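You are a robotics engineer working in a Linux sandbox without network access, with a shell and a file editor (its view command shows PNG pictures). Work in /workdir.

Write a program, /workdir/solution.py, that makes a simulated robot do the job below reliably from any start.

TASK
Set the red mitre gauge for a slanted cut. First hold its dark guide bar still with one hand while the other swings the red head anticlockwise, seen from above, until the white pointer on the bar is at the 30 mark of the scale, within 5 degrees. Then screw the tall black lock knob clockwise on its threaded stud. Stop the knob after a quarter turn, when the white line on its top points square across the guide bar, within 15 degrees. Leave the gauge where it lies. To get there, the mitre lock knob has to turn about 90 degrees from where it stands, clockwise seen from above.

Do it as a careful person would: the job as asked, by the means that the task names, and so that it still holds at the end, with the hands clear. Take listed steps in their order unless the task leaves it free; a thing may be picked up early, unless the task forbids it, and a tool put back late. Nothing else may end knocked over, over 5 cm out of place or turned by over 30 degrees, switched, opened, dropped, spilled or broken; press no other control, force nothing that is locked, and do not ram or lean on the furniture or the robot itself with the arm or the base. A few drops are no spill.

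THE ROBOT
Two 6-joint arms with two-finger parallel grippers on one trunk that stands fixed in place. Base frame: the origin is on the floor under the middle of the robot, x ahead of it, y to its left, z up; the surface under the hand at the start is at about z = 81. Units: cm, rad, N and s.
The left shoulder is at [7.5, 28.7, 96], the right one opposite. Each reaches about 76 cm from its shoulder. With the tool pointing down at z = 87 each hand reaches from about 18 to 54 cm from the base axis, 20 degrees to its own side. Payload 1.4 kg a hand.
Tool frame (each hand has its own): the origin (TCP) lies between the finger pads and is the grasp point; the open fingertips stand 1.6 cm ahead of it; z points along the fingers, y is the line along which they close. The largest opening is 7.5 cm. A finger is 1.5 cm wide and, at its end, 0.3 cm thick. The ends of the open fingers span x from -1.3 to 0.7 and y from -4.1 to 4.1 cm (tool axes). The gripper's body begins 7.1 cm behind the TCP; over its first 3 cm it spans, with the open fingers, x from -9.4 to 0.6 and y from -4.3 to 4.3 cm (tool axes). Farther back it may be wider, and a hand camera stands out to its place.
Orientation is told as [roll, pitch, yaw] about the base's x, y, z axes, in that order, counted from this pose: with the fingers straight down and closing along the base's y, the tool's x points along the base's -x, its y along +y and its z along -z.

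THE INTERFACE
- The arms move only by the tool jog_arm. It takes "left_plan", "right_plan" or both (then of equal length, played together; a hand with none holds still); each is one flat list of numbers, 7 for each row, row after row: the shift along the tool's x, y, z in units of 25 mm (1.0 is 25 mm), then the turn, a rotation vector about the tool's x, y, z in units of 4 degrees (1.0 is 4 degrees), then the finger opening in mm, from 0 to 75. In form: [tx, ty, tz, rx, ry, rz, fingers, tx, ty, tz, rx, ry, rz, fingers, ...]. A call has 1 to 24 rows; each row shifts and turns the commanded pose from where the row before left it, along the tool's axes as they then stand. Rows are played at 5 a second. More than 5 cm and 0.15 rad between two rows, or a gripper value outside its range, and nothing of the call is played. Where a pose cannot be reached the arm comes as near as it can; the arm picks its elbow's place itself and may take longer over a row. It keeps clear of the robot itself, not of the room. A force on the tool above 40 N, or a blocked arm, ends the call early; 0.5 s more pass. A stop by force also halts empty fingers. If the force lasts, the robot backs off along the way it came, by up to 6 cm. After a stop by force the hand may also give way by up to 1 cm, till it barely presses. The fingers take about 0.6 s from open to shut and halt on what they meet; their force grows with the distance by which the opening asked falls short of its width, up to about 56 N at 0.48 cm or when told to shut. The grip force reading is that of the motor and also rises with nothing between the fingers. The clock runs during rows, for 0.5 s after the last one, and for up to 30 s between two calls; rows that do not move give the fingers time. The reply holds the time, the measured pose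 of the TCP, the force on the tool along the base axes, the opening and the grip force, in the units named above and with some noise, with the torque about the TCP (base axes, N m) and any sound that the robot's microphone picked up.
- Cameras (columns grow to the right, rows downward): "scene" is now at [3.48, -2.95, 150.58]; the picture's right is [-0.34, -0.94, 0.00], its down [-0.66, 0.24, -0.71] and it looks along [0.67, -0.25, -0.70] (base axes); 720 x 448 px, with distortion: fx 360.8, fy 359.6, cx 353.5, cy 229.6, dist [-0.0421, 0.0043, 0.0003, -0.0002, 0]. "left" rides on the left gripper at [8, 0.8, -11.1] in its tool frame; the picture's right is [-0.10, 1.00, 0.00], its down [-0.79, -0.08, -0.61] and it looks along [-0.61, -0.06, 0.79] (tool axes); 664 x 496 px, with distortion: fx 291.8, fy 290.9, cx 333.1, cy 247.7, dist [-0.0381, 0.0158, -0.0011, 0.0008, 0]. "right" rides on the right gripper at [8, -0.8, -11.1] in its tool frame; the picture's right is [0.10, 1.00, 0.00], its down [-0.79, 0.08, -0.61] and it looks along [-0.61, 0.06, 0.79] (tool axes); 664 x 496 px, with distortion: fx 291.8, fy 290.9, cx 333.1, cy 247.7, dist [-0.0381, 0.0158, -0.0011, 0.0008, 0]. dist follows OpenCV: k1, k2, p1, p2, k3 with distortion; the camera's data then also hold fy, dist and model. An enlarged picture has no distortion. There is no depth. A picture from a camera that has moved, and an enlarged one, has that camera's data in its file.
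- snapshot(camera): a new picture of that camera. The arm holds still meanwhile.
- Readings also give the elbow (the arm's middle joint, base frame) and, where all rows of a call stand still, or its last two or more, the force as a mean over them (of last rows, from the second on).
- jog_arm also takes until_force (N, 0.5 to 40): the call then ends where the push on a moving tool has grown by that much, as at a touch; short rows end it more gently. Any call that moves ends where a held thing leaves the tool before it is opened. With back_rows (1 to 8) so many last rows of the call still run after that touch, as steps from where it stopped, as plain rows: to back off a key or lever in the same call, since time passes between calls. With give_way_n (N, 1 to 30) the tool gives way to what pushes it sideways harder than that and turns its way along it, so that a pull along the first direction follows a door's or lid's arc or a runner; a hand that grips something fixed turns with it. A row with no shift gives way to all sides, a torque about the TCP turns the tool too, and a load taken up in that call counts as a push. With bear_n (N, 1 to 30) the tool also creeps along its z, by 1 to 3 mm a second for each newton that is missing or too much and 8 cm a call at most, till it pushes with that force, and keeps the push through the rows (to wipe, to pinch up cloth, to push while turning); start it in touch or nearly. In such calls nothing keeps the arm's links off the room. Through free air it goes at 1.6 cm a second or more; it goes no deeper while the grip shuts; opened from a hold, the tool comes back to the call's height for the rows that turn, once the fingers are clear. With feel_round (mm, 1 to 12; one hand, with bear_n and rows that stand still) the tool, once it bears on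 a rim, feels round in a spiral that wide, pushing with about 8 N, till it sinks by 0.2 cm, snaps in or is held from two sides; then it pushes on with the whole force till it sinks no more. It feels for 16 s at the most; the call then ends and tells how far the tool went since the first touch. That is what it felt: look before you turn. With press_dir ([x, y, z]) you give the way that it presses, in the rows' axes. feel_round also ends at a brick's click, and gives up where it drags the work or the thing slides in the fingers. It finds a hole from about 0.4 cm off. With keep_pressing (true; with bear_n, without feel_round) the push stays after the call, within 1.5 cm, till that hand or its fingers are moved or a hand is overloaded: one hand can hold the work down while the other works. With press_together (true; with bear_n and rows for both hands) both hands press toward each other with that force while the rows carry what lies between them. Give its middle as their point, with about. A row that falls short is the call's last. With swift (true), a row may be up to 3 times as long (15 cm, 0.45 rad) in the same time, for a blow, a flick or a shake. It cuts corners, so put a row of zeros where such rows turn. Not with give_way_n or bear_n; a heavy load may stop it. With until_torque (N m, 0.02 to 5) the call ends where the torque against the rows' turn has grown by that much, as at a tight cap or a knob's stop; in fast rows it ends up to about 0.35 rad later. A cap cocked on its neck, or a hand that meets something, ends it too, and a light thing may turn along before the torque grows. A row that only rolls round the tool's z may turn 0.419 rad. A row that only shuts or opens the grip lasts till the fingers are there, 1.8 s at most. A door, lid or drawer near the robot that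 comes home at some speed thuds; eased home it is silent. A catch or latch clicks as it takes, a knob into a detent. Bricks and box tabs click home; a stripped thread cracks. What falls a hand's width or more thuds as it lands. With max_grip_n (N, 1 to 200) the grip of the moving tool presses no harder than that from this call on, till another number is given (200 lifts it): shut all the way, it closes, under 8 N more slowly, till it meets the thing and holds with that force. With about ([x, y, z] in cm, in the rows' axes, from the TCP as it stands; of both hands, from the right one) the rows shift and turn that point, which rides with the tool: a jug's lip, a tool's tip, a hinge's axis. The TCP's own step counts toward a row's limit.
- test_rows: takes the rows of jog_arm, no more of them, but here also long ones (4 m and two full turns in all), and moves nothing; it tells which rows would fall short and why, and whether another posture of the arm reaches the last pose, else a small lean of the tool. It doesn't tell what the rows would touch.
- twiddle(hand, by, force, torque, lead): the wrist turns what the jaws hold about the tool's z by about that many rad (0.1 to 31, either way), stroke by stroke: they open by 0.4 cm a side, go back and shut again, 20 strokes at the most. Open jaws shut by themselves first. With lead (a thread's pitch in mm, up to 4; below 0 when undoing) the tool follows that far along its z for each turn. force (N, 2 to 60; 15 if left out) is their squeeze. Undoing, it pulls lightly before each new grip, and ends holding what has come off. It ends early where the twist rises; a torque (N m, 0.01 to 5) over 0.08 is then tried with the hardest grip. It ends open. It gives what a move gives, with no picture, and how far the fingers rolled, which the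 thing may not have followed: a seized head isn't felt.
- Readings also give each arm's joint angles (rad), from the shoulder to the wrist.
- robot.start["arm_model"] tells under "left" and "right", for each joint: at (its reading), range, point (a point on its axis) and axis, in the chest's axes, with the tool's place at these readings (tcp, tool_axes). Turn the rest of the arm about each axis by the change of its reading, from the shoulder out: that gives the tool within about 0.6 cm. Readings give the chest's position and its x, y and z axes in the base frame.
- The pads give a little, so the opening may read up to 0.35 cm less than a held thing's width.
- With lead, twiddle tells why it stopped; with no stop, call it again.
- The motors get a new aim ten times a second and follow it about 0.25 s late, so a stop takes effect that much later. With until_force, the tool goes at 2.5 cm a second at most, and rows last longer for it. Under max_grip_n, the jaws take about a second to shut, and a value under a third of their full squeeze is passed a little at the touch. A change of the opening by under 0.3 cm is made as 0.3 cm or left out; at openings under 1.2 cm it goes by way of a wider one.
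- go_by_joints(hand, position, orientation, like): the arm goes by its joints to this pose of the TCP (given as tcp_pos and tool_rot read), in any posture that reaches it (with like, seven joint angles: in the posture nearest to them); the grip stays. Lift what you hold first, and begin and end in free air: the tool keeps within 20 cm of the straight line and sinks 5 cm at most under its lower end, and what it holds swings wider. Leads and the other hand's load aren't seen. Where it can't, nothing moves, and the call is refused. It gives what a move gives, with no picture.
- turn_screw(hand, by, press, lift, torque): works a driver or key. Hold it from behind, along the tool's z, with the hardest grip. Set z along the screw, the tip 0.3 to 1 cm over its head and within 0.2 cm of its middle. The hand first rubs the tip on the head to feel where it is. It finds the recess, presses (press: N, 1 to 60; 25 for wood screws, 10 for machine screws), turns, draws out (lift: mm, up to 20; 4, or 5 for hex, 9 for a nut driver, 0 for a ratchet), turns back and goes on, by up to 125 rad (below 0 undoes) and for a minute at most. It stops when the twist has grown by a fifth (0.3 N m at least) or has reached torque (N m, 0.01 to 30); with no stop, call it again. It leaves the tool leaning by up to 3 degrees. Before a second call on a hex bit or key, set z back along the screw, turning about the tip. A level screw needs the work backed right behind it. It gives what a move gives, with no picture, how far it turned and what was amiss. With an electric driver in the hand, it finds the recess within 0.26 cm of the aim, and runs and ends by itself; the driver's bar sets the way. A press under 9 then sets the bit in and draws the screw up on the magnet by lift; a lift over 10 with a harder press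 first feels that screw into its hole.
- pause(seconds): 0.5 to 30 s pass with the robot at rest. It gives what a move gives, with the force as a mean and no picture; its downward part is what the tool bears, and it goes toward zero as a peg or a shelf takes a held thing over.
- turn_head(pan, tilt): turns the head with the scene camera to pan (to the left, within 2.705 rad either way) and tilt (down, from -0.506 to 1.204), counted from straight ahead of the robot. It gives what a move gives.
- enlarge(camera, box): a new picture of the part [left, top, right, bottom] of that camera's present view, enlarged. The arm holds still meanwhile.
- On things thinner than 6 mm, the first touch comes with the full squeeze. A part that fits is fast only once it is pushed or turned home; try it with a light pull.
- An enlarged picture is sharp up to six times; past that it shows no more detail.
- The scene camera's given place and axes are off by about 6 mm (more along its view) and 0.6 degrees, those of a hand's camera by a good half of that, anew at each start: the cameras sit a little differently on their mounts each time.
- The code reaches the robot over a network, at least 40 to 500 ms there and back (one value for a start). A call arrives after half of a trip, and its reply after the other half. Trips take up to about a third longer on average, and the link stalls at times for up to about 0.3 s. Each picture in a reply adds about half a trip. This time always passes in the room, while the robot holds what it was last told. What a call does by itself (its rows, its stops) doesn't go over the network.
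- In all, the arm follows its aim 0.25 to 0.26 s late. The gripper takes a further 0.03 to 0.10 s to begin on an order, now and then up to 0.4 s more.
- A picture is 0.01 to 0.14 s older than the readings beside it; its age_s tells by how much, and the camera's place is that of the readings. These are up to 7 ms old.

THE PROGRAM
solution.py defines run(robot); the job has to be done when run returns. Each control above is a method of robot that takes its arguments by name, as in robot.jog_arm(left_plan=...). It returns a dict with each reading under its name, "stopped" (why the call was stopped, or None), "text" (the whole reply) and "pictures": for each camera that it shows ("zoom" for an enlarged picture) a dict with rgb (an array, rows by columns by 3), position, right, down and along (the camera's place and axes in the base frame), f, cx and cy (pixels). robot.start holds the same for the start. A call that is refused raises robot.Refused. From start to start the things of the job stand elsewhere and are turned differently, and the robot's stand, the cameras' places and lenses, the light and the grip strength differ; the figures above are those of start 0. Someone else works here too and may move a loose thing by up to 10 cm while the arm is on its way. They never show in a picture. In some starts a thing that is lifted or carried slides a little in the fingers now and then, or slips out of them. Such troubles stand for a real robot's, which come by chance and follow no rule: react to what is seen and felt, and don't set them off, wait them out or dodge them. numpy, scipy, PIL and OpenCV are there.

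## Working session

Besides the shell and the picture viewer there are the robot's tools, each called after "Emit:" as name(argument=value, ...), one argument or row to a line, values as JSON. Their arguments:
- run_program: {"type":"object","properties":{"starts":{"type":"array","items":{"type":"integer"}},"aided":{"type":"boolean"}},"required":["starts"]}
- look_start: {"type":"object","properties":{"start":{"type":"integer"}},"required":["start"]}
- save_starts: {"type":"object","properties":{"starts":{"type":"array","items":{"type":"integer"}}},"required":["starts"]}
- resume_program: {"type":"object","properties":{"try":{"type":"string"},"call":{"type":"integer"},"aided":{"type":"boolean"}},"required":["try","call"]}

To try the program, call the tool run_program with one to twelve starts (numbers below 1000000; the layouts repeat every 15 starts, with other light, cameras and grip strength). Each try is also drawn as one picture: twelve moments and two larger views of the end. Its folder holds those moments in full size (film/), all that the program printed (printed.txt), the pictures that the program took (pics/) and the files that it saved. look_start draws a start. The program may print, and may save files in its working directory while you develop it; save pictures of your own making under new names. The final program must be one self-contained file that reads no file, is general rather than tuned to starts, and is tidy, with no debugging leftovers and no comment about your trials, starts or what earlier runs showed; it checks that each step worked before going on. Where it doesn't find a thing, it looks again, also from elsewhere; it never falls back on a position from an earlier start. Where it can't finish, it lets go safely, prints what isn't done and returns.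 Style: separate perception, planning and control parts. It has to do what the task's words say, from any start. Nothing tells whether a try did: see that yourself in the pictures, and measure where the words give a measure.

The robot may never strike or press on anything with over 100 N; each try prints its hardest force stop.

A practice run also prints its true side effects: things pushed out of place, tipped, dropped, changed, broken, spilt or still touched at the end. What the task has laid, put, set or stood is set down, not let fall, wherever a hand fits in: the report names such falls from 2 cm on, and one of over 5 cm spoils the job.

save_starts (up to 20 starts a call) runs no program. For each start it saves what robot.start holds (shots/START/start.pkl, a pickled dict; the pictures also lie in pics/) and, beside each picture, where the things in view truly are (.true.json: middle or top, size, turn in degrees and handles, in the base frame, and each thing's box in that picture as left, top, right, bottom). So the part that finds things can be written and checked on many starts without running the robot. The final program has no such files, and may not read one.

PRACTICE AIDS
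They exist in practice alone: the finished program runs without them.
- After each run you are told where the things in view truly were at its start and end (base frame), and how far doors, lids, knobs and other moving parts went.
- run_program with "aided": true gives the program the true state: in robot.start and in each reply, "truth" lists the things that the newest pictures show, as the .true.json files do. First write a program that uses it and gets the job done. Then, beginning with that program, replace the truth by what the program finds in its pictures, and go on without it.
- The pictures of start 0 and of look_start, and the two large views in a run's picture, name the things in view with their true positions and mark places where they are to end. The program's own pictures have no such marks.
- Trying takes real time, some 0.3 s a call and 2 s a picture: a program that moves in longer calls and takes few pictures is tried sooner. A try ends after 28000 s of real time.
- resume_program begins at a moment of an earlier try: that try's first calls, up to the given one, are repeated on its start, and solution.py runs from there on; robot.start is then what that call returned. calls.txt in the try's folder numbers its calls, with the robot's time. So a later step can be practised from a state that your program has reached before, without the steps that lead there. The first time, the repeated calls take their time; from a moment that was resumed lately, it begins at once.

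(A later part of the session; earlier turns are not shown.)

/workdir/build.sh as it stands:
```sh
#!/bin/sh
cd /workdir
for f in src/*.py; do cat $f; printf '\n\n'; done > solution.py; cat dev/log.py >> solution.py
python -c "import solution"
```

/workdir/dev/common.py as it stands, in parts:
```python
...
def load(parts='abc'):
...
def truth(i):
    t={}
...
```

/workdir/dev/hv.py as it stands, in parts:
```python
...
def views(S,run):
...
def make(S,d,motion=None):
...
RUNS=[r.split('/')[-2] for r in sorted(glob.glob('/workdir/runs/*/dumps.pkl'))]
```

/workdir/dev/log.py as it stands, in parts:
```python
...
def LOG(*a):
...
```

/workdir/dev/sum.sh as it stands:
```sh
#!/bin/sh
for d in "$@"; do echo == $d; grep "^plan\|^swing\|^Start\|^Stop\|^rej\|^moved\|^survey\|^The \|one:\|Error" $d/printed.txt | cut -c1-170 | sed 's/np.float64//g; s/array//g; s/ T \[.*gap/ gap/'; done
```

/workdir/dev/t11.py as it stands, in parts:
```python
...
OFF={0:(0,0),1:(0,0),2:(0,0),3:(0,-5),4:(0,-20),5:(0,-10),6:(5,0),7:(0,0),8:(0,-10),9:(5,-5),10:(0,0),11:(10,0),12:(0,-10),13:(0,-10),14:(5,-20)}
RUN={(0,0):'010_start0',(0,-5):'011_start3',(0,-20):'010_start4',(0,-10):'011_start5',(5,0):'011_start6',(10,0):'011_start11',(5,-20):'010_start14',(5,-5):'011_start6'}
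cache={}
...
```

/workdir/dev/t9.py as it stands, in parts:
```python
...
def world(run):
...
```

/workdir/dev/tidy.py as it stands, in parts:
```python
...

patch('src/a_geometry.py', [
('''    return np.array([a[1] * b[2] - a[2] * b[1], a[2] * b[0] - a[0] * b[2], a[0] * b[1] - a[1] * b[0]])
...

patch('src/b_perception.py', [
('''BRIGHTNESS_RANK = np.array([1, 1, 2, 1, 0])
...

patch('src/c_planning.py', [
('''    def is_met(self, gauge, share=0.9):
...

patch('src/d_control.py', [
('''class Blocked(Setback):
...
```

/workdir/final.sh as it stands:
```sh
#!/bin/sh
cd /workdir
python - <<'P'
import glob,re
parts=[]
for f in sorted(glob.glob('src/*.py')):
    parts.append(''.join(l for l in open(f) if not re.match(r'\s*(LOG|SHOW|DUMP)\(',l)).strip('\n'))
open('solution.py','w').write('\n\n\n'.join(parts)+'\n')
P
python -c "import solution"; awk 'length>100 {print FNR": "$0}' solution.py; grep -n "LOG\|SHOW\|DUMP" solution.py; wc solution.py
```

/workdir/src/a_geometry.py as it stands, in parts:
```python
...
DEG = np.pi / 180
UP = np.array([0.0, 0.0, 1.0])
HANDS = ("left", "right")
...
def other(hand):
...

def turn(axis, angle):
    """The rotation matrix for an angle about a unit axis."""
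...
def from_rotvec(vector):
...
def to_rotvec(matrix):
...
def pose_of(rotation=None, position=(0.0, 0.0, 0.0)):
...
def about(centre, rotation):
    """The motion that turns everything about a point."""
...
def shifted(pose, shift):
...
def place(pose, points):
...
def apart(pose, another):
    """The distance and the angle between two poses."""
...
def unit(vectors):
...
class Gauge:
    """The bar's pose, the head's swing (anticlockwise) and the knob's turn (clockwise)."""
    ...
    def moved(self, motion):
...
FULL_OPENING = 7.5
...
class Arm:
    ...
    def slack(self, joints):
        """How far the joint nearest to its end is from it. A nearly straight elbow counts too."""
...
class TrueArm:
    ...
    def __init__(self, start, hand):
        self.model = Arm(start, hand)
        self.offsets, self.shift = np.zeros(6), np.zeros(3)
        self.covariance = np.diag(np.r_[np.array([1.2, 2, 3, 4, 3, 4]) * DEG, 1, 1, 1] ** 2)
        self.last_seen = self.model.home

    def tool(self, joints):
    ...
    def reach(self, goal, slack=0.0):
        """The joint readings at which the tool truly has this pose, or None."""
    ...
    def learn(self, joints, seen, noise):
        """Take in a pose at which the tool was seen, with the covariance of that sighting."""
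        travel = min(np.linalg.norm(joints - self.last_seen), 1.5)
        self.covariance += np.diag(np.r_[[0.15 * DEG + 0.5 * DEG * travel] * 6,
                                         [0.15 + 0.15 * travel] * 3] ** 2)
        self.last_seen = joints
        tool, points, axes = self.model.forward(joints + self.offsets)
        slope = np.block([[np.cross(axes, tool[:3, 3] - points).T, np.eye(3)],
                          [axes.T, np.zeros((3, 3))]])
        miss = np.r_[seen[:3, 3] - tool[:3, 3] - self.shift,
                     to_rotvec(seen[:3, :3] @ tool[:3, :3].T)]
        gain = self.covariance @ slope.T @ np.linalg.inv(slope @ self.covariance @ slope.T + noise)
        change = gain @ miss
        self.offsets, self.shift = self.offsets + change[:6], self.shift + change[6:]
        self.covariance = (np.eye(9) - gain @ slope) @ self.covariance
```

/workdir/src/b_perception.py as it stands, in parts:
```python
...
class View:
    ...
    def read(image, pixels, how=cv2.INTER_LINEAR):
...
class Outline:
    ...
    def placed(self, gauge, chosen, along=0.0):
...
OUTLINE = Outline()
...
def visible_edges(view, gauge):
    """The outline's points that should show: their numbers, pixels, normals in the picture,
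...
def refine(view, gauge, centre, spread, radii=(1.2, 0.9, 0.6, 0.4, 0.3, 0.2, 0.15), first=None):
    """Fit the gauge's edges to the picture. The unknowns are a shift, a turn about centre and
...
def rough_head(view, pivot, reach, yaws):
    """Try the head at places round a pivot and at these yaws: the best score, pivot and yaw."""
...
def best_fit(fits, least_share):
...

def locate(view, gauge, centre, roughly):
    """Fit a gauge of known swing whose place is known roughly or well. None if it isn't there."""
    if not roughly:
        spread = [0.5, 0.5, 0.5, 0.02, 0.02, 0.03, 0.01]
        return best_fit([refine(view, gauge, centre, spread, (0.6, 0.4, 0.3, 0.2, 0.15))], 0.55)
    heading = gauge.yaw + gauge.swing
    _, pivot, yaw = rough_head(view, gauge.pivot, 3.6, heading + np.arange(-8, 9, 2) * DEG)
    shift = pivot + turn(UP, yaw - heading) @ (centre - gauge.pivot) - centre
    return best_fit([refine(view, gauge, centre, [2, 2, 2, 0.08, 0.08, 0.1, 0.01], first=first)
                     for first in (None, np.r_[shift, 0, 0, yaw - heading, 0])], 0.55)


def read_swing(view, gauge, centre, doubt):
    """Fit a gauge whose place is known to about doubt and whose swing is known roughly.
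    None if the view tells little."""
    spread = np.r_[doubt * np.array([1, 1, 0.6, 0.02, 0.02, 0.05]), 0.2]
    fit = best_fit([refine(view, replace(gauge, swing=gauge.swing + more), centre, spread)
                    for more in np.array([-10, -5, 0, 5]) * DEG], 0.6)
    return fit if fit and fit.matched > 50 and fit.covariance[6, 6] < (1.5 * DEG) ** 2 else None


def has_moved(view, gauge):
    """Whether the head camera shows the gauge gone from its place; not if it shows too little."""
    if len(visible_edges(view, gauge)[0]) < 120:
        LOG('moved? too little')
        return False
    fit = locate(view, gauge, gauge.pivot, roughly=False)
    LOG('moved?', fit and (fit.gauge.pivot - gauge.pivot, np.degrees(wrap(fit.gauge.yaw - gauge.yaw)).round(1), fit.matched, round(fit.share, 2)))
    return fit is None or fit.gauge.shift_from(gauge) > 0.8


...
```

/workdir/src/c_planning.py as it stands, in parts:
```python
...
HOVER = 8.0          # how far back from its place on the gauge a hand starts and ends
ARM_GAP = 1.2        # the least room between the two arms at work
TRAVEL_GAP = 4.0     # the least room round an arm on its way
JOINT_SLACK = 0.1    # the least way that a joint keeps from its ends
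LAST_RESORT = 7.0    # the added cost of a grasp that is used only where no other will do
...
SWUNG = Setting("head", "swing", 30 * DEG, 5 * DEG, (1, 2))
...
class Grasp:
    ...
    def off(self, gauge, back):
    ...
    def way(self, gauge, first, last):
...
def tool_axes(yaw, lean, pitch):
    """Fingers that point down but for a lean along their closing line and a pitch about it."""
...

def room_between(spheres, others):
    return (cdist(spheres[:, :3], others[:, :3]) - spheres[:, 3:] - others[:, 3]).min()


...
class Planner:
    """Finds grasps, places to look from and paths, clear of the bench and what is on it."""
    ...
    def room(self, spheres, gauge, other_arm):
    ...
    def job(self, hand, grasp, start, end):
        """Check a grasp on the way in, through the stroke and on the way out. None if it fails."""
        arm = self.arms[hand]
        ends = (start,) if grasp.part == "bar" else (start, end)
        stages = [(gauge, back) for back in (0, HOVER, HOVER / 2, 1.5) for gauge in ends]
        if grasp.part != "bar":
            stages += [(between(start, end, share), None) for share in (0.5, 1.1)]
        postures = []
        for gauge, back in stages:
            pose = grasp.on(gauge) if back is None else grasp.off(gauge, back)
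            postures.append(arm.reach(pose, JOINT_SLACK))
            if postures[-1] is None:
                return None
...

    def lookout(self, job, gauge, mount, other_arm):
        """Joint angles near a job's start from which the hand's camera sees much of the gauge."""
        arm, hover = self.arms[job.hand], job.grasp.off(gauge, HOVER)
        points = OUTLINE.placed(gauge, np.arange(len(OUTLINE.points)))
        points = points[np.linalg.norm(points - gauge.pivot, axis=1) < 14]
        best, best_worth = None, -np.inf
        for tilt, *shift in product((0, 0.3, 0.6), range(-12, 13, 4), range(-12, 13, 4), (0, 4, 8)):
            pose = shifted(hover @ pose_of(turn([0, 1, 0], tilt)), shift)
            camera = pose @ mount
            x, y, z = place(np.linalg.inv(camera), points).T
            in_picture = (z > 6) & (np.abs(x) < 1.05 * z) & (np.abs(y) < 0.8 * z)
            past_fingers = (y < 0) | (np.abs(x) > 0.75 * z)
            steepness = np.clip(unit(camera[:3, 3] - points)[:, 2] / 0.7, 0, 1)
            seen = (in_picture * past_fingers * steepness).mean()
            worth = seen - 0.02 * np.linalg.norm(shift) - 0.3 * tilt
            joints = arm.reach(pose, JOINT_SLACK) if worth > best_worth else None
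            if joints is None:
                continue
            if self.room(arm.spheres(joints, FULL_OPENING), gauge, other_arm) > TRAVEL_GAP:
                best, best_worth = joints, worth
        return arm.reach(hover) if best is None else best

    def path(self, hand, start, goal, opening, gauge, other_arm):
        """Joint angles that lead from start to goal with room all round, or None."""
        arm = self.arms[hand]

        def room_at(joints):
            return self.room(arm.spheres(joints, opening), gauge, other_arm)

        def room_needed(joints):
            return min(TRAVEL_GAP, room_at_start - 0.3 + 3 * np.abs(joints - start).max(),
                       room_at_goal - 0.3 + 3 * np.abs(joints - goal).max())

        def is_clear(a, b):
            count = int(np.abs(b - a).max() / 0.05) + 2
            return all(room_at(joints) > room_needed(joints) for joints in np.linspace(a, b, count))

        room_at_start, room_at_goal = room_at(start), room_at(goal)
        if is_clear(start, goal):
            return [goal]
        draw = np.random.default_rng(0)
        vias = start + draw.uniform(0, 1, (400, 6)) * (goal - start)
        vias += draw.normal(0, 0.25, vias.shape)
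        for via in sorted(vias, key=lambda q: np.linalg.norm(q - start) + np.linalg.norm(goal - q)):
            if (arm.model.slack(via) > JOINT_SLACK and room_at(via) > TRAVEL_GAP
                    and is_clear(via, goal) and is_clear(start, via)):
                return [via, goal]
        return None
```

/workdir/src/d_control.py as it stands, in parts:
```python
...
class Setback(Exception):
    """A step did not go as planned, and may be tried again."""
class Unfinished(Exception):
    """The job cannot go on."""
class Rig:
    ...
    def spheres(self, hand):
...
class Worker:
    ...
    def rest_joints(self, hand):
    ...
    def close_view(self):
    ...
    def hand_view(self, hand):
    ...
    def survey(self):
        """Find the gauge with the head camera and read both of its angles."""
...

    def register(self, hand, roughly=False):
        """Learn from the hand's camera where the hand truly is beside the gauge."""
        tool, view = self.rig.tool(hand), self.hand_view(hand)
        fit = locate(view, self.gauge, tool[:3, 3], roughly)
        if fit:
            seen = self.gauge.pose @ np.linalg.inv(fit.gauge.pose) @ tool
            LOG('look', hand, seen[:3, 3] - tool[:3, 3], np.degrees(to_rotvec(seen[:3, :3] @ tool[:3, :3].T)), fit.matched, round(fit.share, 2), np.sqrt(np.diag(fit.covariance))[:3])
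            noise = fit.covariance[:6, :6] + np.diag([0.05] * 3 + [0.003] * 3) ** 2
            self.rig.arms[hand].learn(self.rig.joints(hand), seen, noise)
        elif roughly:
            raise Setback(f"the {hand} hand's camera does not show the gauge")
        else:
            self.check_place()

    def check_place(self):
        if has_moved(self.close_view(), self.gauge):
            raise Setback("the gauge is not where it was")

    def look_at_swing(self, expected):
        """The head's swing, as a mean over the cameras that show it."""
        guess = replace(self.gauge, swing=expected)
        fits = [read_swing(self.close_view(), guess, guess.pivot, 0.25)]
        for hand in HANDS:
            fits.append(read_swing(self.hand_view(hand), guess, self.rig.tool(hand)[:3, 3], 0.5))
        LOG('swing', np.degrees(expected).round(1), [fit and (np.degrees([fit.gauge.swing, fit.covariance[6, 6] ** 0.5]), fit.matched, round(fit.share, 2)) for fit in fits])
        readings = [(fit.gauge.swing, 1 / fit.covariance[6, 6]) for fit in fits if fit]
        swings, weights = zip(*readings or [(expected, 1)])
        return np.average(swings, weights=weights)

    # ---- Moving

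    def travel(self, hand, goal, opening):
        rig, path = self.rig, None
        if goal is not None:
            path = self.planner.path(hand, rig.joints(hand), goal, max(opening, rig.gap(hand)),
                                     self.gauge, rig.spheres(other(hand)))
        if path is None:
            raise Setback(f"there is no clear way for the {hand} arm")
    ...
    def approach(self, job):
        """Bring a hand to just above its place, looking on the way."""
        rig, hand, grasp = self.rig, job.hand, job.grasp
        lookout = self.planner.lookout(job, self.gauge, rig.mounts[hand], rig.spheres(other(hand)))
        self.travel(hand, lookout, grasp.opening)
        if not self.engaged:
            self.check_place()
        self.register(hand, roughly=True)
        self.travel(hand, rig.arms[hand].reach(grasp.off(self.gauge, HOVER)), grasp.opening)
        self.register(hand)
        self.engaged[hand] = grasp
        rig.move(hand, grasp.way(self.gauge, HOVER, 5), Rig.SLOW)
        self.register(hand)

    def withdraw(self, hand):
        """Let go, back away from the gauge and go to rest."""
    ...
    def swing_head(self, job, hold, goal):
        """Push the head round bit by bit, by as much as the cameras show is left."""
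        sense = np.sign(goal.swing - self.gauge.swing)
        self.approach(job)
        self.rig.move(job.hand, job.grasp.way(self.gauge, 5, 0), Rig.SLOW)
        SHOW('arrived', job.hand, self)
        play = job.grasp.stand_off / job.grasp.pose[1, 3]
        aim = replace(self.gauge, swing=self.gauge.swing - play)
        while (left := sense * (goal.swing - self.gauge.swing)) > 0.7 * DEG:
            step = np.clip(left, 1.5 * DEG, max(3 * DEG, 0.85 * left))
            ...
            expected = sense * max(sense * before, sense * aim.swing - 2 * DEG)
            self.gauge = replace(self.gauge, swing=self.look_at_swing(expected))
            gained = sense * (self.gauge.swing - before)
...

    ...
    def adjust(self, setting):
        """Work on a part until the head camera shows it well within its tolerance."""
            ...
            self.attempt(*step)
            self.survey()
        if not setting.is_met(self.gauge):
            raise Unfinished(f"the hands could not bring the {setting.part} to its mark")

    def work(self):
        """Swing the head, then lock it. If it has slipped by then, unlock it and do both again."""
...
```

View /workdir/dev/a.png

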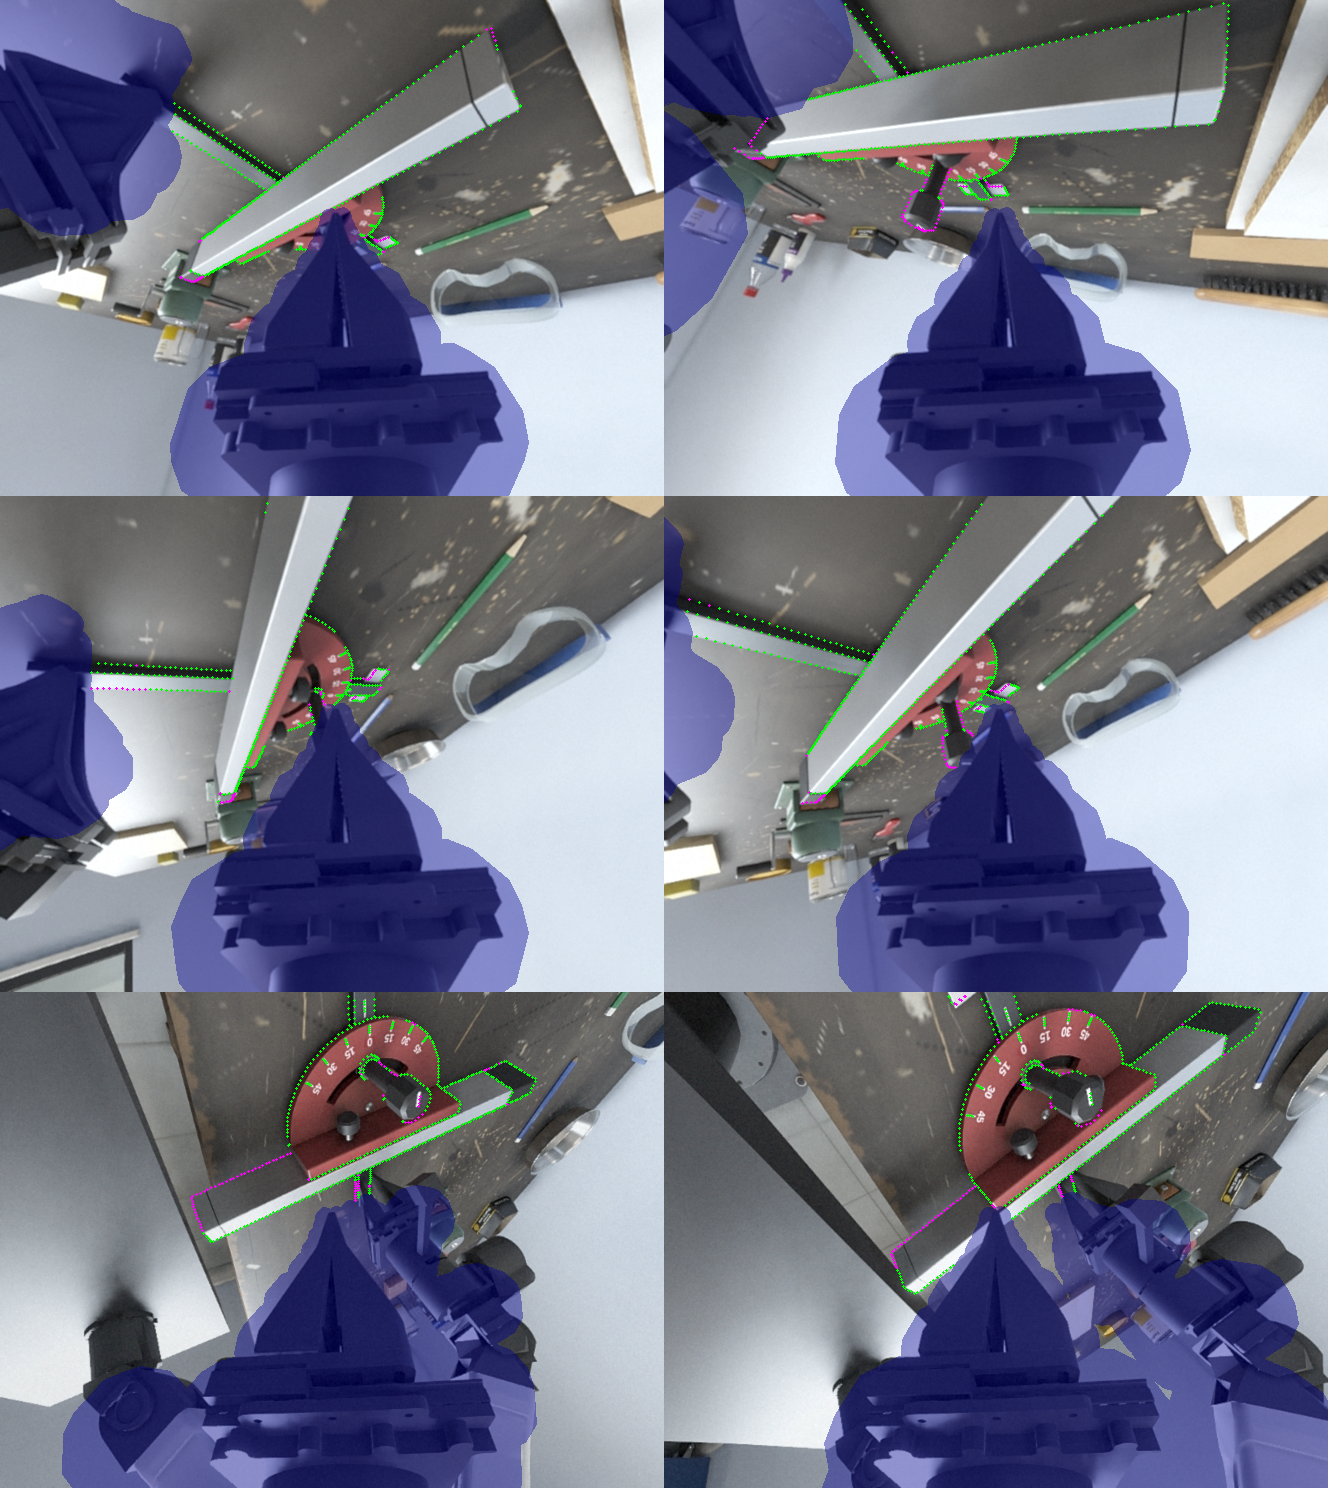

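```bash
cd /workdir/dev && cat > t23.py <<'E'
# collect the lookout views with their true fits
from hv import *
S=load('abcd'); S.LOG=lambda *a:None
import itertools
out=[]
for run in RUNS:
    try: D=views(S,run)
    except AssertionError as e: print('skip',e); continue
    n={'left':0,'right':0}; last=-9
    for k,d in enumerate(D):
        h=d['hand']; g=S.Gauge(*d['gauge'])
        idx=int(d['file'].split('/')[-1][:3])
        prev=D[k-1] if k else None
        pidx=int(prev['file'].split('/')[-1][:3]) if prev else -9
        if prev is not None and idx-pidx<=6: continue
        if n[h]>=2: continue
        n[h]+=1
        p,v,g,c=make(S,d)
        f=S.locate(v,g,c,True)
        if f is None or f.share<0.7:
            fits=[S.refine(v,g,c,[2,2,2,.08,.08,.1,.01],first=np.r_[a*v.axes[0]+b*v.axes[1]+z*v.axes[2],0,0,0,0]) for a,b,z in itertools.product((-3,-1.5,0,1.5,3),(-3,-1.5,0,1.5,3),(-2,0,2))]
            f=max(filter(None,fits),key=lambda f:f.matched)
        f=S.refine(v,f.gauge,c,[1,1,1,.05,.05,.05,.01],(0.4,0.3,0.2,0.15))
        print(run,k,h,f.matched,round(f.share,2),(f.gauge.pivot-g.pivot),flush=True)
        d['true']=f.gauge.pose; d['share']=f.share; out.append(d)
pickle.dump(out,open('lookouts.pkl','wb'))
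E
python t23.py | awk '{printf "%s | ", $0; if (NR%2==0) print ""}'
```

```text
009_start8 0 left 328 0.75 [ 1.15 -1.98  0.05] | 009_start8 3 right 344 0.85 [ 0.44  0.32 -1.06] | 
009_start8 6 right 116 0.75 [-0.24  0.13  0.09] | 009_start8 10 left 365 0.77 [-0.56  0.48  0.84] | 
010_start0 0 right 401 0.89 [-0.44 -0.14  0.68] | 010_start0 3 left 386 0.84 [ 0.18 -1.7   2.87] | 
010_start0 6 left 126 0.78 [0.01 0.68 0.32] | 010_start0 12 right 369 0.83 [ 0.06 -0.06  0.01] | 
010_start14 0 right 372 0.85 [-1.26 -0.29  1.27] | 010_start14 3 left 174 0.7 [-1.44 -0.04 -1.33] | 
010_start14 6 left 119 0.47 [-0.48  0.14  0.17] | 010_start14 12 right 401 0.86 [ 0.23  0.34 -0.31] | 
010_start4 0 right 389 0.85 [-1.04  0.49 -2.01] | 010_start4 3 left 237 0.64 [-0.28  0.68 -0.24] | 
010_start4 6 left 127 0.61 [-0.65 -0.03  0.43] | 010_start4 12 right 408 0.85 [-0.13 -0.31  0.04] | 
010_start7 0 right 395 0.8 [-0.47 -1.01  0.16] | 010_start7 3 right 453 0.91 [ 0.09  0.2  -0.45] | 
010_start7 6 left 262 0.72 [-0.57 -0.74  0.23] | 010_start7 9 left 133 0.75 [0.43 0.47 0.3 ] | 
011_start10 0 right 420 0.89 [ 0.18  1.46 -0.52] | 011_start10 3 left 365 0.91 [1.12 0.24 1.31] | 
011_start10 12 right 439 0.91 [-0.04 -0.31 -0.  ] | 011_start10 15 left 315 0.78 [ 0.45 -0.26 -0.34] | 
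011_start11 0 left 403 0.74 [-0.33  0.04 -0.77] | 011_start11 3 right 320 0.83 [-0.52  0.8  -0.59] | 
011_start11 12 left 294 0.69 [0.06 0.31 0.08] | 011_start11 15 right 390 0.82 [ 0.   -0.15  0.16] | 
011_start12 0 right 442 0.89 [ 1.31  1.91 -0.81] | 011_start12 3 left 431 0.92 [ 1.04  0.42 -0.81] | 
011_start12 12 right 433 0.91 [-0.13 -0.28 -0.08] | 011_start12 15 left 333 0.81 [ 0.36 -0.17 -0.31] | 
011_start3 0 right 389 0.81 [-1.01 -0.24 -0.06] | 011_start3 3 left 419 0.82 [-0.92  2.41 -1.94] | 
011_start3 12 right 409 0.92 [-0.05  0.   -0.34] | 011_start3 15 left 412 0.85 [ 0.04 -0.14  0.05] | 
011_start5 0 right 417 0.89 [-0.06  0.45  0.07] | 011_start5 3 left 290 0.8 [-0.65 -0.36 -0.92] | 
011_start6 0 right 406 0.86 [-1.65 -1.89 -1.33] | 011_start6 3 left 396 0.82 [ 0.28 -1.87  0.77] | 
011_start6 16 right 383 0.84 [-0.18 -0.24  0.4 ] | 011_start6 19 left 394 0.93 [ 0.07 -0.14  0.51] | 
012_start1 0 left 415 0.84 [ 0.61 -0.44 -0.16] | 012_start1 3 right 346 0.84 [0.53 0.82 0.6 ] | 
012_start1 12 left 407 0.86 [0.01 0.14 0.03] | 012_start1 15 right 307 0.81 [ 0.14 -0.28 -0.04] | 
012_start20 0 right 410 0.9 [0.18 0.87 1.34] | 012_start20 3 left 344 0.83 [-0.15  0.01  0.61] | 
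012_start20 12 right 440 0.91 [ 0.26  0.07 -0.53] | 012_start20 15 left 386 0.84 [ 0.61  0.18 -0.39] | 
012_start21 0 right 390 0.85 [ 0.01 -1.31 -0.26] | 012_start21 3 left 433 0.84 [ 1.65 -1.31  2.22] | 
012_start21 12 right 417 0.85 [ 0.12 -0.1   0.04] | 012_start21 15 left 352 0.9 [ 0.18 -0.04  0.03] | 
012_start9 0 left 405 0.84 [-2.28  2.78 -0.75] | 012_start9 3 right 375 0.87 [-1.83  0.88  1.17] | 
012_start9 12 left 387 0.83 [-0.14  0.26 -0.06] | 012_start9 15 right 301 0.81 [ 0.04  0.53 -0.21] | 
013_start11 0 left 405 0.79 [-0.31 -0.   -0.71] | 013_start11 3 right 385 0.84 [-0.68  0.13 -1.03] | 
013_start11 12 left 267 0.74 [0.07 0.18 0.28] | 013_start11 15 right 387 0.8 [-0.05 -0.32  0.09] | 
013_start8 0 left 369 0.77 [ 1.34 -2.34  0.17] | 013_start8 3 right 345 0.91 [ 0.46 -0.08 -1.63] | 
013_start8 12 left 335 0.77 [-0.57  0.18  0.78] | 013_start8 15 right 323 0.86 [-0.75  0.02  0.79] | 
014_start13 0 left 358 0.76 [-0.05 -1.18  1.75] | 014_start13 3 right 334 0.76 [0.1  1.29 0.6 ] | 
014_start13 14 left 357 0.8 [ 0.21  0.21 -0.01] | 014_start13 17 right 382 0.86 [ 0.27 -0.15 -0.47] | 
014_start14 0 right 382 0.86 [-1.13 -1.25  1.09] | 014_start14 3 left 450 0.8 [-2.27  0.51 -0.7 ] | 
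014_start14 10 right 430 0.9 [0.16 0.44 0.17] | 014_start14 13 left 407 0.86 [-0.01  0.03 -0.14] | 
017_start105 0 right 410 0.89 [-0.08  0.41  1.98] | 017_start105 3 left 346 0.91 [ 0.72 -0.77  4.04] | 
017_start105 4 right 450 0.89 [ 0.27  0.05 -0.13] | 017_start105 7 left 350 0.78 [ 0.5  -0.89  4.38] | 
017_start108 0 right 386 0.8 [-0.22  0.75  0.26] | 017_start108 3 left 413 0.83 [ 0.45  3.6  -1.66] | 
017_start108 4 right 390 0.82 [-0.18  0.15 -0.31] | 017_start108 7 left 383 0.82 [ 0.55  3.4  -1.62] | 
017_start112 0 right 394 0.87 [-0.87 -0.75 -0.31] | 017_start112 3 left 275 0.65 [-1.6  -0.76 -0.61] | 
017_start112 12 left 387 0.84 [ 0.23  0.23 -0.27] | 017_start112 15 right 271 0.86 [-0.12 -0.25 -0.48] | 
```

```bash
cd /workdir && python - <<'E'
p='src/b_perception.py'; s=open(p).read()
a=s[s.index('def locate('):s.index('def read_swing(')]
b='''def locate(view, gauge, centre):
    """Fit a gauge of known swing whose place is known well. None if it isn't there."""
    spread = [0.5, 0.5, 0.5, 0.02, 0.02, 0.03, 0.01]
    return best_fit([refine(view, gauge, centre, spread, (0.6, 0.4, 0.3, 0.2, 0.15))], 0.55)


def seek(view, gauge, centre):
    """Fit a gauge of known swing that may lie some centimetres off, any way. None if it fails."""
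    heading, firsts = gauge.yaw + gauge.swing, [np.zeros(7)]
    yaws = heading + np.arange(-12, 13, 3) * DEG
    for rise in np.arange(-6, 6.1, 1.5):
        _, pivot, yaw = rough_head(view, gauge.pivot + rise * UP, 7.2, yaws)
        shift = pivot + turn(UP, yaw - heading) @ (centre - gauge.pivot) - centre
        firsts.append(np.r_[shift, 0, 0, yaw - heading, 0])
    spread = [2, 2, 2, 0.08, 0.08, 0.1, 0.01]
    return best_fit([refine(view, gauge, centre, spread, first=first) for first in firsts], 0.6)


'''
s=s.replace(a,b).replace("locate(view, gauge, gauge.pivot, roughly=False)","locate(view, gauge, gauge.pivot)")
open(p,'w').write(s)
E
cd dev && cat > t24.py <<'E'
from hv import *
S=load('abcd'); S.LOG=lambda *a:None
D=[d for d in pickle.load(open('lookouts.pkl','rb')) if d['share']>0.6]
part=int(sys.argv[1]); rng=np.random.default_rng(part); ok=n=0; t=time.time()
for d in D[part::2]:
    p,v,g,c=make(S,d); true=S.replace(g,pose=d['true'])
    vis=len(S.visible_edges(v,true)[0])
    if vis<250: continue
    res=[]
    for _ in range(3):
        M=S.shifted(S.about(c,S.from_rotvec(rng.normal(0,3.2*S.DEG,3))),rng.normal(0,1.7,3))
        g2=true.moved(M); f=S.seek(v,g2,c)
        e=None if f is None else np.linalg.norm(S.place(f.gauge.pose@np.linalg.inv(true.pose),c)-c)
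        n+=1; ok+= e is not None and e<0.4
        if e is None or e>0.4: res.append((None if e is None else (round(e,1),round(f.share,2)),(g2.pivot-true.pivot).round(1)))
    steep=S.unit(v.centre-true.pivot)[2]
    if res: print(d['run'],d['k'],d['hand'],'share',round(d['share'],2),'steep',round(steep,2),res,flush=True)
print(ok,n,(time.time()-t)/n)
E
(python t24.py 0 > o1.txt 2>&1 &); python t24.py 1 > o2.txt 2>&1; sleep 15; cat o1.txt o2.txt | sed 's/np.float64//g; s/array//g'
```

```text
120 120 1.7980887750784555
010_start7 0 right share 0.8 steep 0.94 [(((0.4), (0.83)), ([0.5, 1. , 1.8]))]
017_start108 0 right share 0.8 steep 0.91 [(((0.5), (0.74)), ([-0.2, -2.2,  0.8]))]
121 123 1.8092452898258116
```

```bash
cd /workdir && cat > dev/p2.py <<'E'
def patch(path, pairs):
    s = open(path).read()
    for a, b in pairs:
        if isinstance(a, tuple):
            a = s[s.index(a[0]):s.index(a[1])]
        assert s.count(a) == 1, (path, s.count(a), a)
        s = s.replace(a, b)
    open(path, 'w').write(s)

patch('src/a_geometry.py', [
('''        self.last_seen = self.model.home
''', '''        self.last_seen, self.is_known = self.model.home, False
'''),
('''        self.last_seen = joints
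''', '''        self.last_seen, self.is_known = joints, True
'''),
])

patch('src/c_planning.py', [
('''TRAVEL_GAP = 4.0     # the least room round an arm on its way
''', '''TRAVEL_GAP = 4.0     # the least room round an arm on its way; doubled while its errors are unknown
'''),
('''def room_between(''', '''def poses_over(gauge):
    """Poses, with their costs, that point at the gauge from well above it."""
    for yaw, pitch, back in product(np.arange(0, 360, 20) * DEG, np.arange(5) * 0.25, (20, 24, 28)):
        rotation = tool_axes(yaw, 0, pitch)
        yield pose_of(rotation, gauge.pivot - back * rotation[:, 2]), 0.02 * back + 0.2 * pitch


def poses_near(pose):
    """Poses, with their costs, at and round a given one."""
    for tilt, *shift in product((0, 0.3, 0.6), range(-12, 13, 4), range(-12, 13, 4), (0, 4, 8)):
        tilted = pose @ pose_of(turn([0, 1, 0], tilt))
        yield shifted(tilted, shift), 0.02 * np.linalg.norm(shift) + 0.3 * tilt


def share_seen(camera, points):
    """How much of some points a hand's camera shows past the fingers, steep views counting most."""
    x, y, z = place(np.linalg.inv(camera), points).T
    in_picture = (z > 6) & (np.abs(x) < 1.05 * z) & (np.abs(y) < 0.8 * z)
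    past_fingers = (y < 0) | (np.abs(x) > 0.75 * z)
    steepness = np.clip(unit(camera[:3, 3] - points)[:, 2] / 0.7, 0, 1)
    return (in_picture * past_fingers * steepness).mean()


def room_between('''),
(('    def lookout(', '    def path('), '''    def travel_gap(self, hand):
        return TRAVEL_GAP if self.arms[hand].is_known else 2 * TRAVEL_GAP

    def lookouts(self, hand, poses, gauge, mount, other_arm):
        """Up to four unlike postures from which the hand's camera sees much of the gauge."""
        arm, found = self.arms[hand], []
        points = OUTLINE.placed(gauge, np.arange(len(OUTLINE.points)))
        points = points[np.linalg.norm(points - gauge.pivot, axis=1) < 14]
        for pose, _ in sorted(poses, key=lambda pair: pair[1] - share_seen(pair[0] @ mount, points)):
            joints = arm.reach(pose, JOINT_SLACK)
            if joints is None or any(np.abs(joints - known).max() < 0.3 for known in found):
                continue
            if self.room(arm.spheres(joints, FULL_OPENING), gauge, other_arm) > self.travel_gap(hand):
                found.append(joints)
            if len(found) == 4:
                break
        return found

'''),
('''        arm = self.arms[hand]

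        def room_at(joints):''', '''        arm, gap = self.arms[hand], self.travel_gap(hand)

        def room_at(joints):'''),
('''            return min(TRAVEL_GAP, room_at_start''', '''            return min(gap, room_at_start'''),
('''room_at(via) > TRAVEL_GAP''', '''room_at(via) > gap'''),
])

patch('src/d_control.py', [
(('    def register(', '    def check_place('), '''    def sight(self, hand, find):
        """What a hand's camera tells of where the hand truly is beside the gauge, or None."""
        tool = self.rig.tool(hand)
        fit = find(self.hand_view(hand), self.gauge, tool[:3, 3])
        if fit is None:
            return None
        seen = self.gauge.pose @ np.linalg.inv(fit.gauge.pose) @ tool
        LOG('look', hand, seen[:3, 3] - tool[:3, 3], np.degrees(to_rotvec(seen[:3, :3] @ tool[:3, :3].T)), fit.matched, round(fit.share, 2), np.sqrt(np.diag(fit.covariance))[:3])
        noise = fit.covariance[:6, :6] + np.diag([0.05] * 3 + [0.003] * 3) ** 2
        return {"joints": self.rig.joints(hand), "seen": seen, "noise": noise}

    def lookouts(self, hand, poses):
        rig = self.rig
        return self.planner.lookouts(hand, poses, self.gauge, rig.mounts[hand], rig.spheres(other(hand)))

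    def calibrate(self, hand):
        """Learn an arm's errors from well above the gauge, before it goes any nearer."""
        for tries in range(6):
            lookouts = self.lookouts(hand, poses_over(self.gauge))
            if not lookouts:
                break
            self.travel(hand, lookouts[tries % len(lookouts)], FULL_OPENING)
            sighting = self.sight(hand, seek)
            self.withdraw(hand)
            if has_moved(self.close_view(), self.gauge):
                self.survey()
            elif sighting:
                self.rig.arms[hand].learn(**sighting)
                return
        raise Unfinished(f"the {hand} hand's camera gets no view of the gauge")

    def register(self, hand, find=locate):
        """Correct a calibrated arm by its camera. Tells whether that showed the gauge."""
        sighting = self.sight(hand, find)
        if sighting is None:
            self.check_place()
            return False
        distance, angle = apart(self.rig.tool(hand), sighting["seen"])
        if distance > 3 or angle > 8 * DEG:
            raise Setback("the gauge is not where it was")
        self.rig.arms[hand].learn(**sighting)
        return True

'''),
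(('    def look_at_swing(', '    # ---- Moving'), '''    def look_at_swing(self, expected, sense):
        """The head's swing: the middle one of the cameras' readings, or of two the further."""
        guess = replace(self.gauge, swing=expected)
        fits = [read_swing(self.close_view(), guess, guess.pivot, 0.25)]
        for hand in HANDS:
            fits.append(read_swing(self.hand_view(hand), guess, self.rig.tool(hand)[:3, 3], 0.5))
        LOG('swing', np.degrees(expected).round(1), [fit and (np.degrees([fit.gauge.swing, fit.covariance[6, 6] ** 0.5]), fit.matched, round(fit.share, 2)) for fit in fits])
        swings = sorted(sense * fit.gauge.swing for fit in fits if fit)
        return sense * swings[len(swings) // 2] if swings else expected

'''),
('self.look_at_swing(expected))', 'self.look_at_swing(expected, sense))'),
(('        lookout = self.planner.lookout(', '        self.travel(hand, rig.arms[hand].reach(grasp.off('), '''        hover = grasp.off(self.gauge, HOVER)
        for lookout in self.lookouts(hand, poses_near(hover)) or [rig.arms[hand].reach(hover)]:
            self.travel(hand, lookout, grasp.opening)
            if not self.engaged:
                self.check_place()
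            if self.register(hand, seek):
                break
        else:
            raise Setback(f"the {hand} hand's camera does not show the gauge")
'''),
('''self.travel(hand, rig.arms[hand].reach(grasp.off(self.gauge, HOVER)), grasp.opening)''', '''self.travel(hand, rig.arms[hand].reach(hover), grasp.opening)'''),
('''        self.survey()
        self.adjust(SWUNG)
''', '''        self.survey()
        for hand in HANDS:
            self.calibrate(hand)
        self.adjust(SWUNG)
'''),
])
E
python dev/p2.py && ./final.sh && cat > dev/t25.py <<'E'
from t11 import *
from itertools import product
def cal(off,g):
    if off not in cache: cache[off]=world(RUN[off])
    w,p,v,_,c=cache[off]; arms=w.rig.arms; P=S.Planner(arms,c,[]); out=[]
    rest={h:w.rest_joints(h) for h in S.HANDS}
    for h in S.HANDS:
        oth=arms[S.other(h)].spheres(rest[S.other(h)],7.5); t=time.time()
        L=P.lookouts(h,S.poses_over(g),g,w.rig.mounts[h],oth)
        s=f'{h[0]}:{len(L)}'
        for q in L[:2]:
            T=arms[h].tool(q); cam=T@w.rig.mounts[h]
            pa=P.path(h,rest[h],q,7.5,g,oth); pb=P.path(h,q,rest[h],7.5,g,oth)
            s+=f' [d{np.linalg.norm(cam[:3,3]-g.pivot):.0f} st{S.unit(cam[:3,3]-g.pivot)[2]:.2f} dq{np.abs(q-rest[h]).max():.1f} sl{arms[h].model.slack(q):.2f} {pa and len(pa)} {pb and len(pb)}]'
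        out.append(s+f' {time.time()-t:.1f}s')
    return out
for i in range(15):
    p,y=truth(i); print(i,*cal(OFF[i],S.Gauge(S.pose_of(S.turn(S.UP,y),p))),flush=True)
E
cd dev; python t25.py
```

```text
994:         for pose, _ in sorted(poses, key=lambda pair: pair[1] - share_seen(pair[0] @ mount, points)):
998:             if self.room(arm.spheres(joints, FULL_OPENING), gauge, other_arm) > self.travel_gap(hand):
1212:         return self.planner.lookouts(hand, poses, self.gauge, rig.mounts[hand], rig.spheres(other(hand)))
 1458  8230 68191 solution.py
0 l:4 [d32 st0.73 dq1.0 sl0.32 1 1] [d32 st0.73 dq1.1 sl0.31 1 1] 0.1s r:4 [d32 st0.73 dq1.0 sl0.33 2 2] [d32 st0.73 dq1.1 sl0.33 2 2] 0.2s
1 l:4 [d32 st0.87 dq1.3 sl0.13 1 1] [d32 st0.87 dq1.1 sl0.11 1 1] 0.1s r:4 [d32 st0.88 dq1.2 sl0.14 1 1] [d32 st0.88 dq1.3 sl0.17 1 1] 0.1s
2 l:4 [d32 st0.87 dq1.3 sl0.18 1 1] [d32 st0.87 dq1.1 sl0.14 1 1] 0.1s r:4 [d32 st0.88 dq1.3 sl0.12 1 1] [d32 st0.73 dq1.2 sl0.67 1 1] 0.1s
3 l:4 [d32 st0.73 dq1.7 sl0.50 1 1] [d32 st0.73 dq1.7 sl0.18 1 1] 0.2s r:4 [d32 st0.88 dq1.2 sl0.22 1 1] [d32 st0.88 dq1.1 sl0.35 1 1] 0.1s
4 l:4 [d32 st0.73 dq1.5 sl0.30 1 1] [d32 st0.73 dq1.6 sl0.19 1 1] 0.2s r:4 [d32 st0.88 dq1.2 sl0.17 1 1] [d32 st0.88 dq0.9 sl0.30 1 1] 0.1s
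5 l:4 [d36 st0.56 dq0.9 sl0.71 1 1] [d36 st0.56 dq1.1 sl0.98 1 1] 0.1s r:4 [d32 st0.73 dq1.1 sl0.27 1 1] [d32 st0.73 dq1.0 sl0.46 1 1] 0.1s
6 l:4 [d32 st0.88 dq1.0 sl0.35 1 1] [d32 st0.88 dq1.3 sl0.13 1 1] 0.1s r:4 [d32 st0.73 dq1.6 sl0.33 1 1] [d32 st0.73 dq1.5 sl0.57 1 1] 0.2s
7 l:4 [d32 st0.73 dq1.4 sl0.15 1 1] [d32 st0.73 dq0.9 sl0.34 1 1] 0.1s r:4 [d32 st0.73 dq1.0 sl0.34 2 2] [d32 st0.73 dq1.0 sl0.59 2 2] 0.2s
8 l:4 [d32 st0.73 dq1.6 sl0.14 1 1] [d32 st0.73 dq1.6 sl0.50 1 1] 0.2s r:4 [d32 st0.87 dq1.0 sl0.32 1 1] [d32 st0.87 dq1.1 sl0.33 1 1] 0.1s
9 l:4 [d32 st0.88 dq1.3 sl0.10 1 1] [d32 st0.88 dq1.3 sl0.14 1 1] 0.1s r:4 [d32 st0.88 dq1.1 sl0.11 1 1] [d32 st0.88 dq1.2 sl0.22 1 1] 0.1s
10 l:4 [d32 st0.73 dq1.0 sl0.36 1 1] [d32 st0.73 dq1.1 sl0.54 1 1] 0.1s r:4 [d32 st0.73 dq1.2 sl0.46 2 2] [d32 st0.73 dq1.1 sl0.62 2 2] 0.2s
11 l:4 [d32 st0.73 dq1.4 sl0.45 1 1] [d32 st0.73 dq1.3 sl0.64 1 1] 0.1s r:4 [d32 st0.73 dq1.4 sl0.50 1 1] [d32 st0.73 dq1.3 sl0.67 1 1] 0.1s
12 l:4 [d32 st0.73 dq1.2 sl0.31 1 1] [d32 st0.73 dq1.3 sl0.39 1 1] 0.2s r:4 [d32 st0.87 dq1.0 sl0.17 1 1] [d32 st0.87 dq1.0 sl0.10 1 1] 0.1s
13 l:4 [d32 st0.73 dq1.3 sl0.27 1 1] [d32 st0.73 dq1.4 sl0.55 1 1] 0.1s r:4 [d32 st0.87 dq1.0 sl0.31 1 1] [d32 st0.87 dq1.1 sl0.32 1 1] 0.1s
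14 l:4 [d32 st0.54 dq1.3 sl0.56 1 1] [d36 st0.56 dq1.5 sl0.37 1 1] 0.2s r:4 [d32 st0.73 dq1.0 sl0.46 1 1] [d32 st0.73 dq0.9 sl0.64 1 1] 0.1s
```

```bash
cd /workdir && python - <<'E'
exec(open('dev/p2.py').read().split("patch('src/a_geo")[0])
patch('src/c_planning.py', [
('''        for pose, _ in sorted(poses, key=lambda pair: pair[1] - share_seen(pair[0] @ mount, points)):
''','''        rated = [(cost - share_seen(pose @ mount, points), pose) for pose, cost in poses]
        for _, pose in sorted(rated, key=lambda pair: pair[0]):
'''),
('''            if self.room(arm.spheres(joints, FULL_OPENING), gauge, other_arm) > self.travel_gap(hand):
''','''            if self.room(arm.spheres(joints, FULL_OPENING), gauge, other_arm) > gap:
'''),
('''        arm, found = self.arms[hand], []
''','''        arm, gap, found = self.arms[hand], self.travel_gap(hand), []
'''),
])
patch('src/d_control.py', [
('''        rig = self.rig
        return self.planner.lookouts(hand, poses, self.gauge, rig.mounts[hand], rig.spheres(other(hand)))
''','''        mount, other_arm = self.rig.mounts[hand], self.rig.spheres(other(hand))
        return self.planner.lookouts(hand, poses, self.gauge, mount, other_arm)
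'''),
])
E
./final.sh; ./build.sh; cat > dev/sum.sh <<'E'
#!/bin/sh
for d in "$@"; do echo == $d; grep "^plan\|^swing\|^Start\|^Stop\|^rej\|^moved\|^survey\|^The \|one:\|Error\|^look" $d/printed.txt | sed 's/np.float64//g; s/array//g; s/ T \[.*gap/ gap/' | cut -c1-150; done
E
```

```text
 1459  8243 68284 solution.py
```

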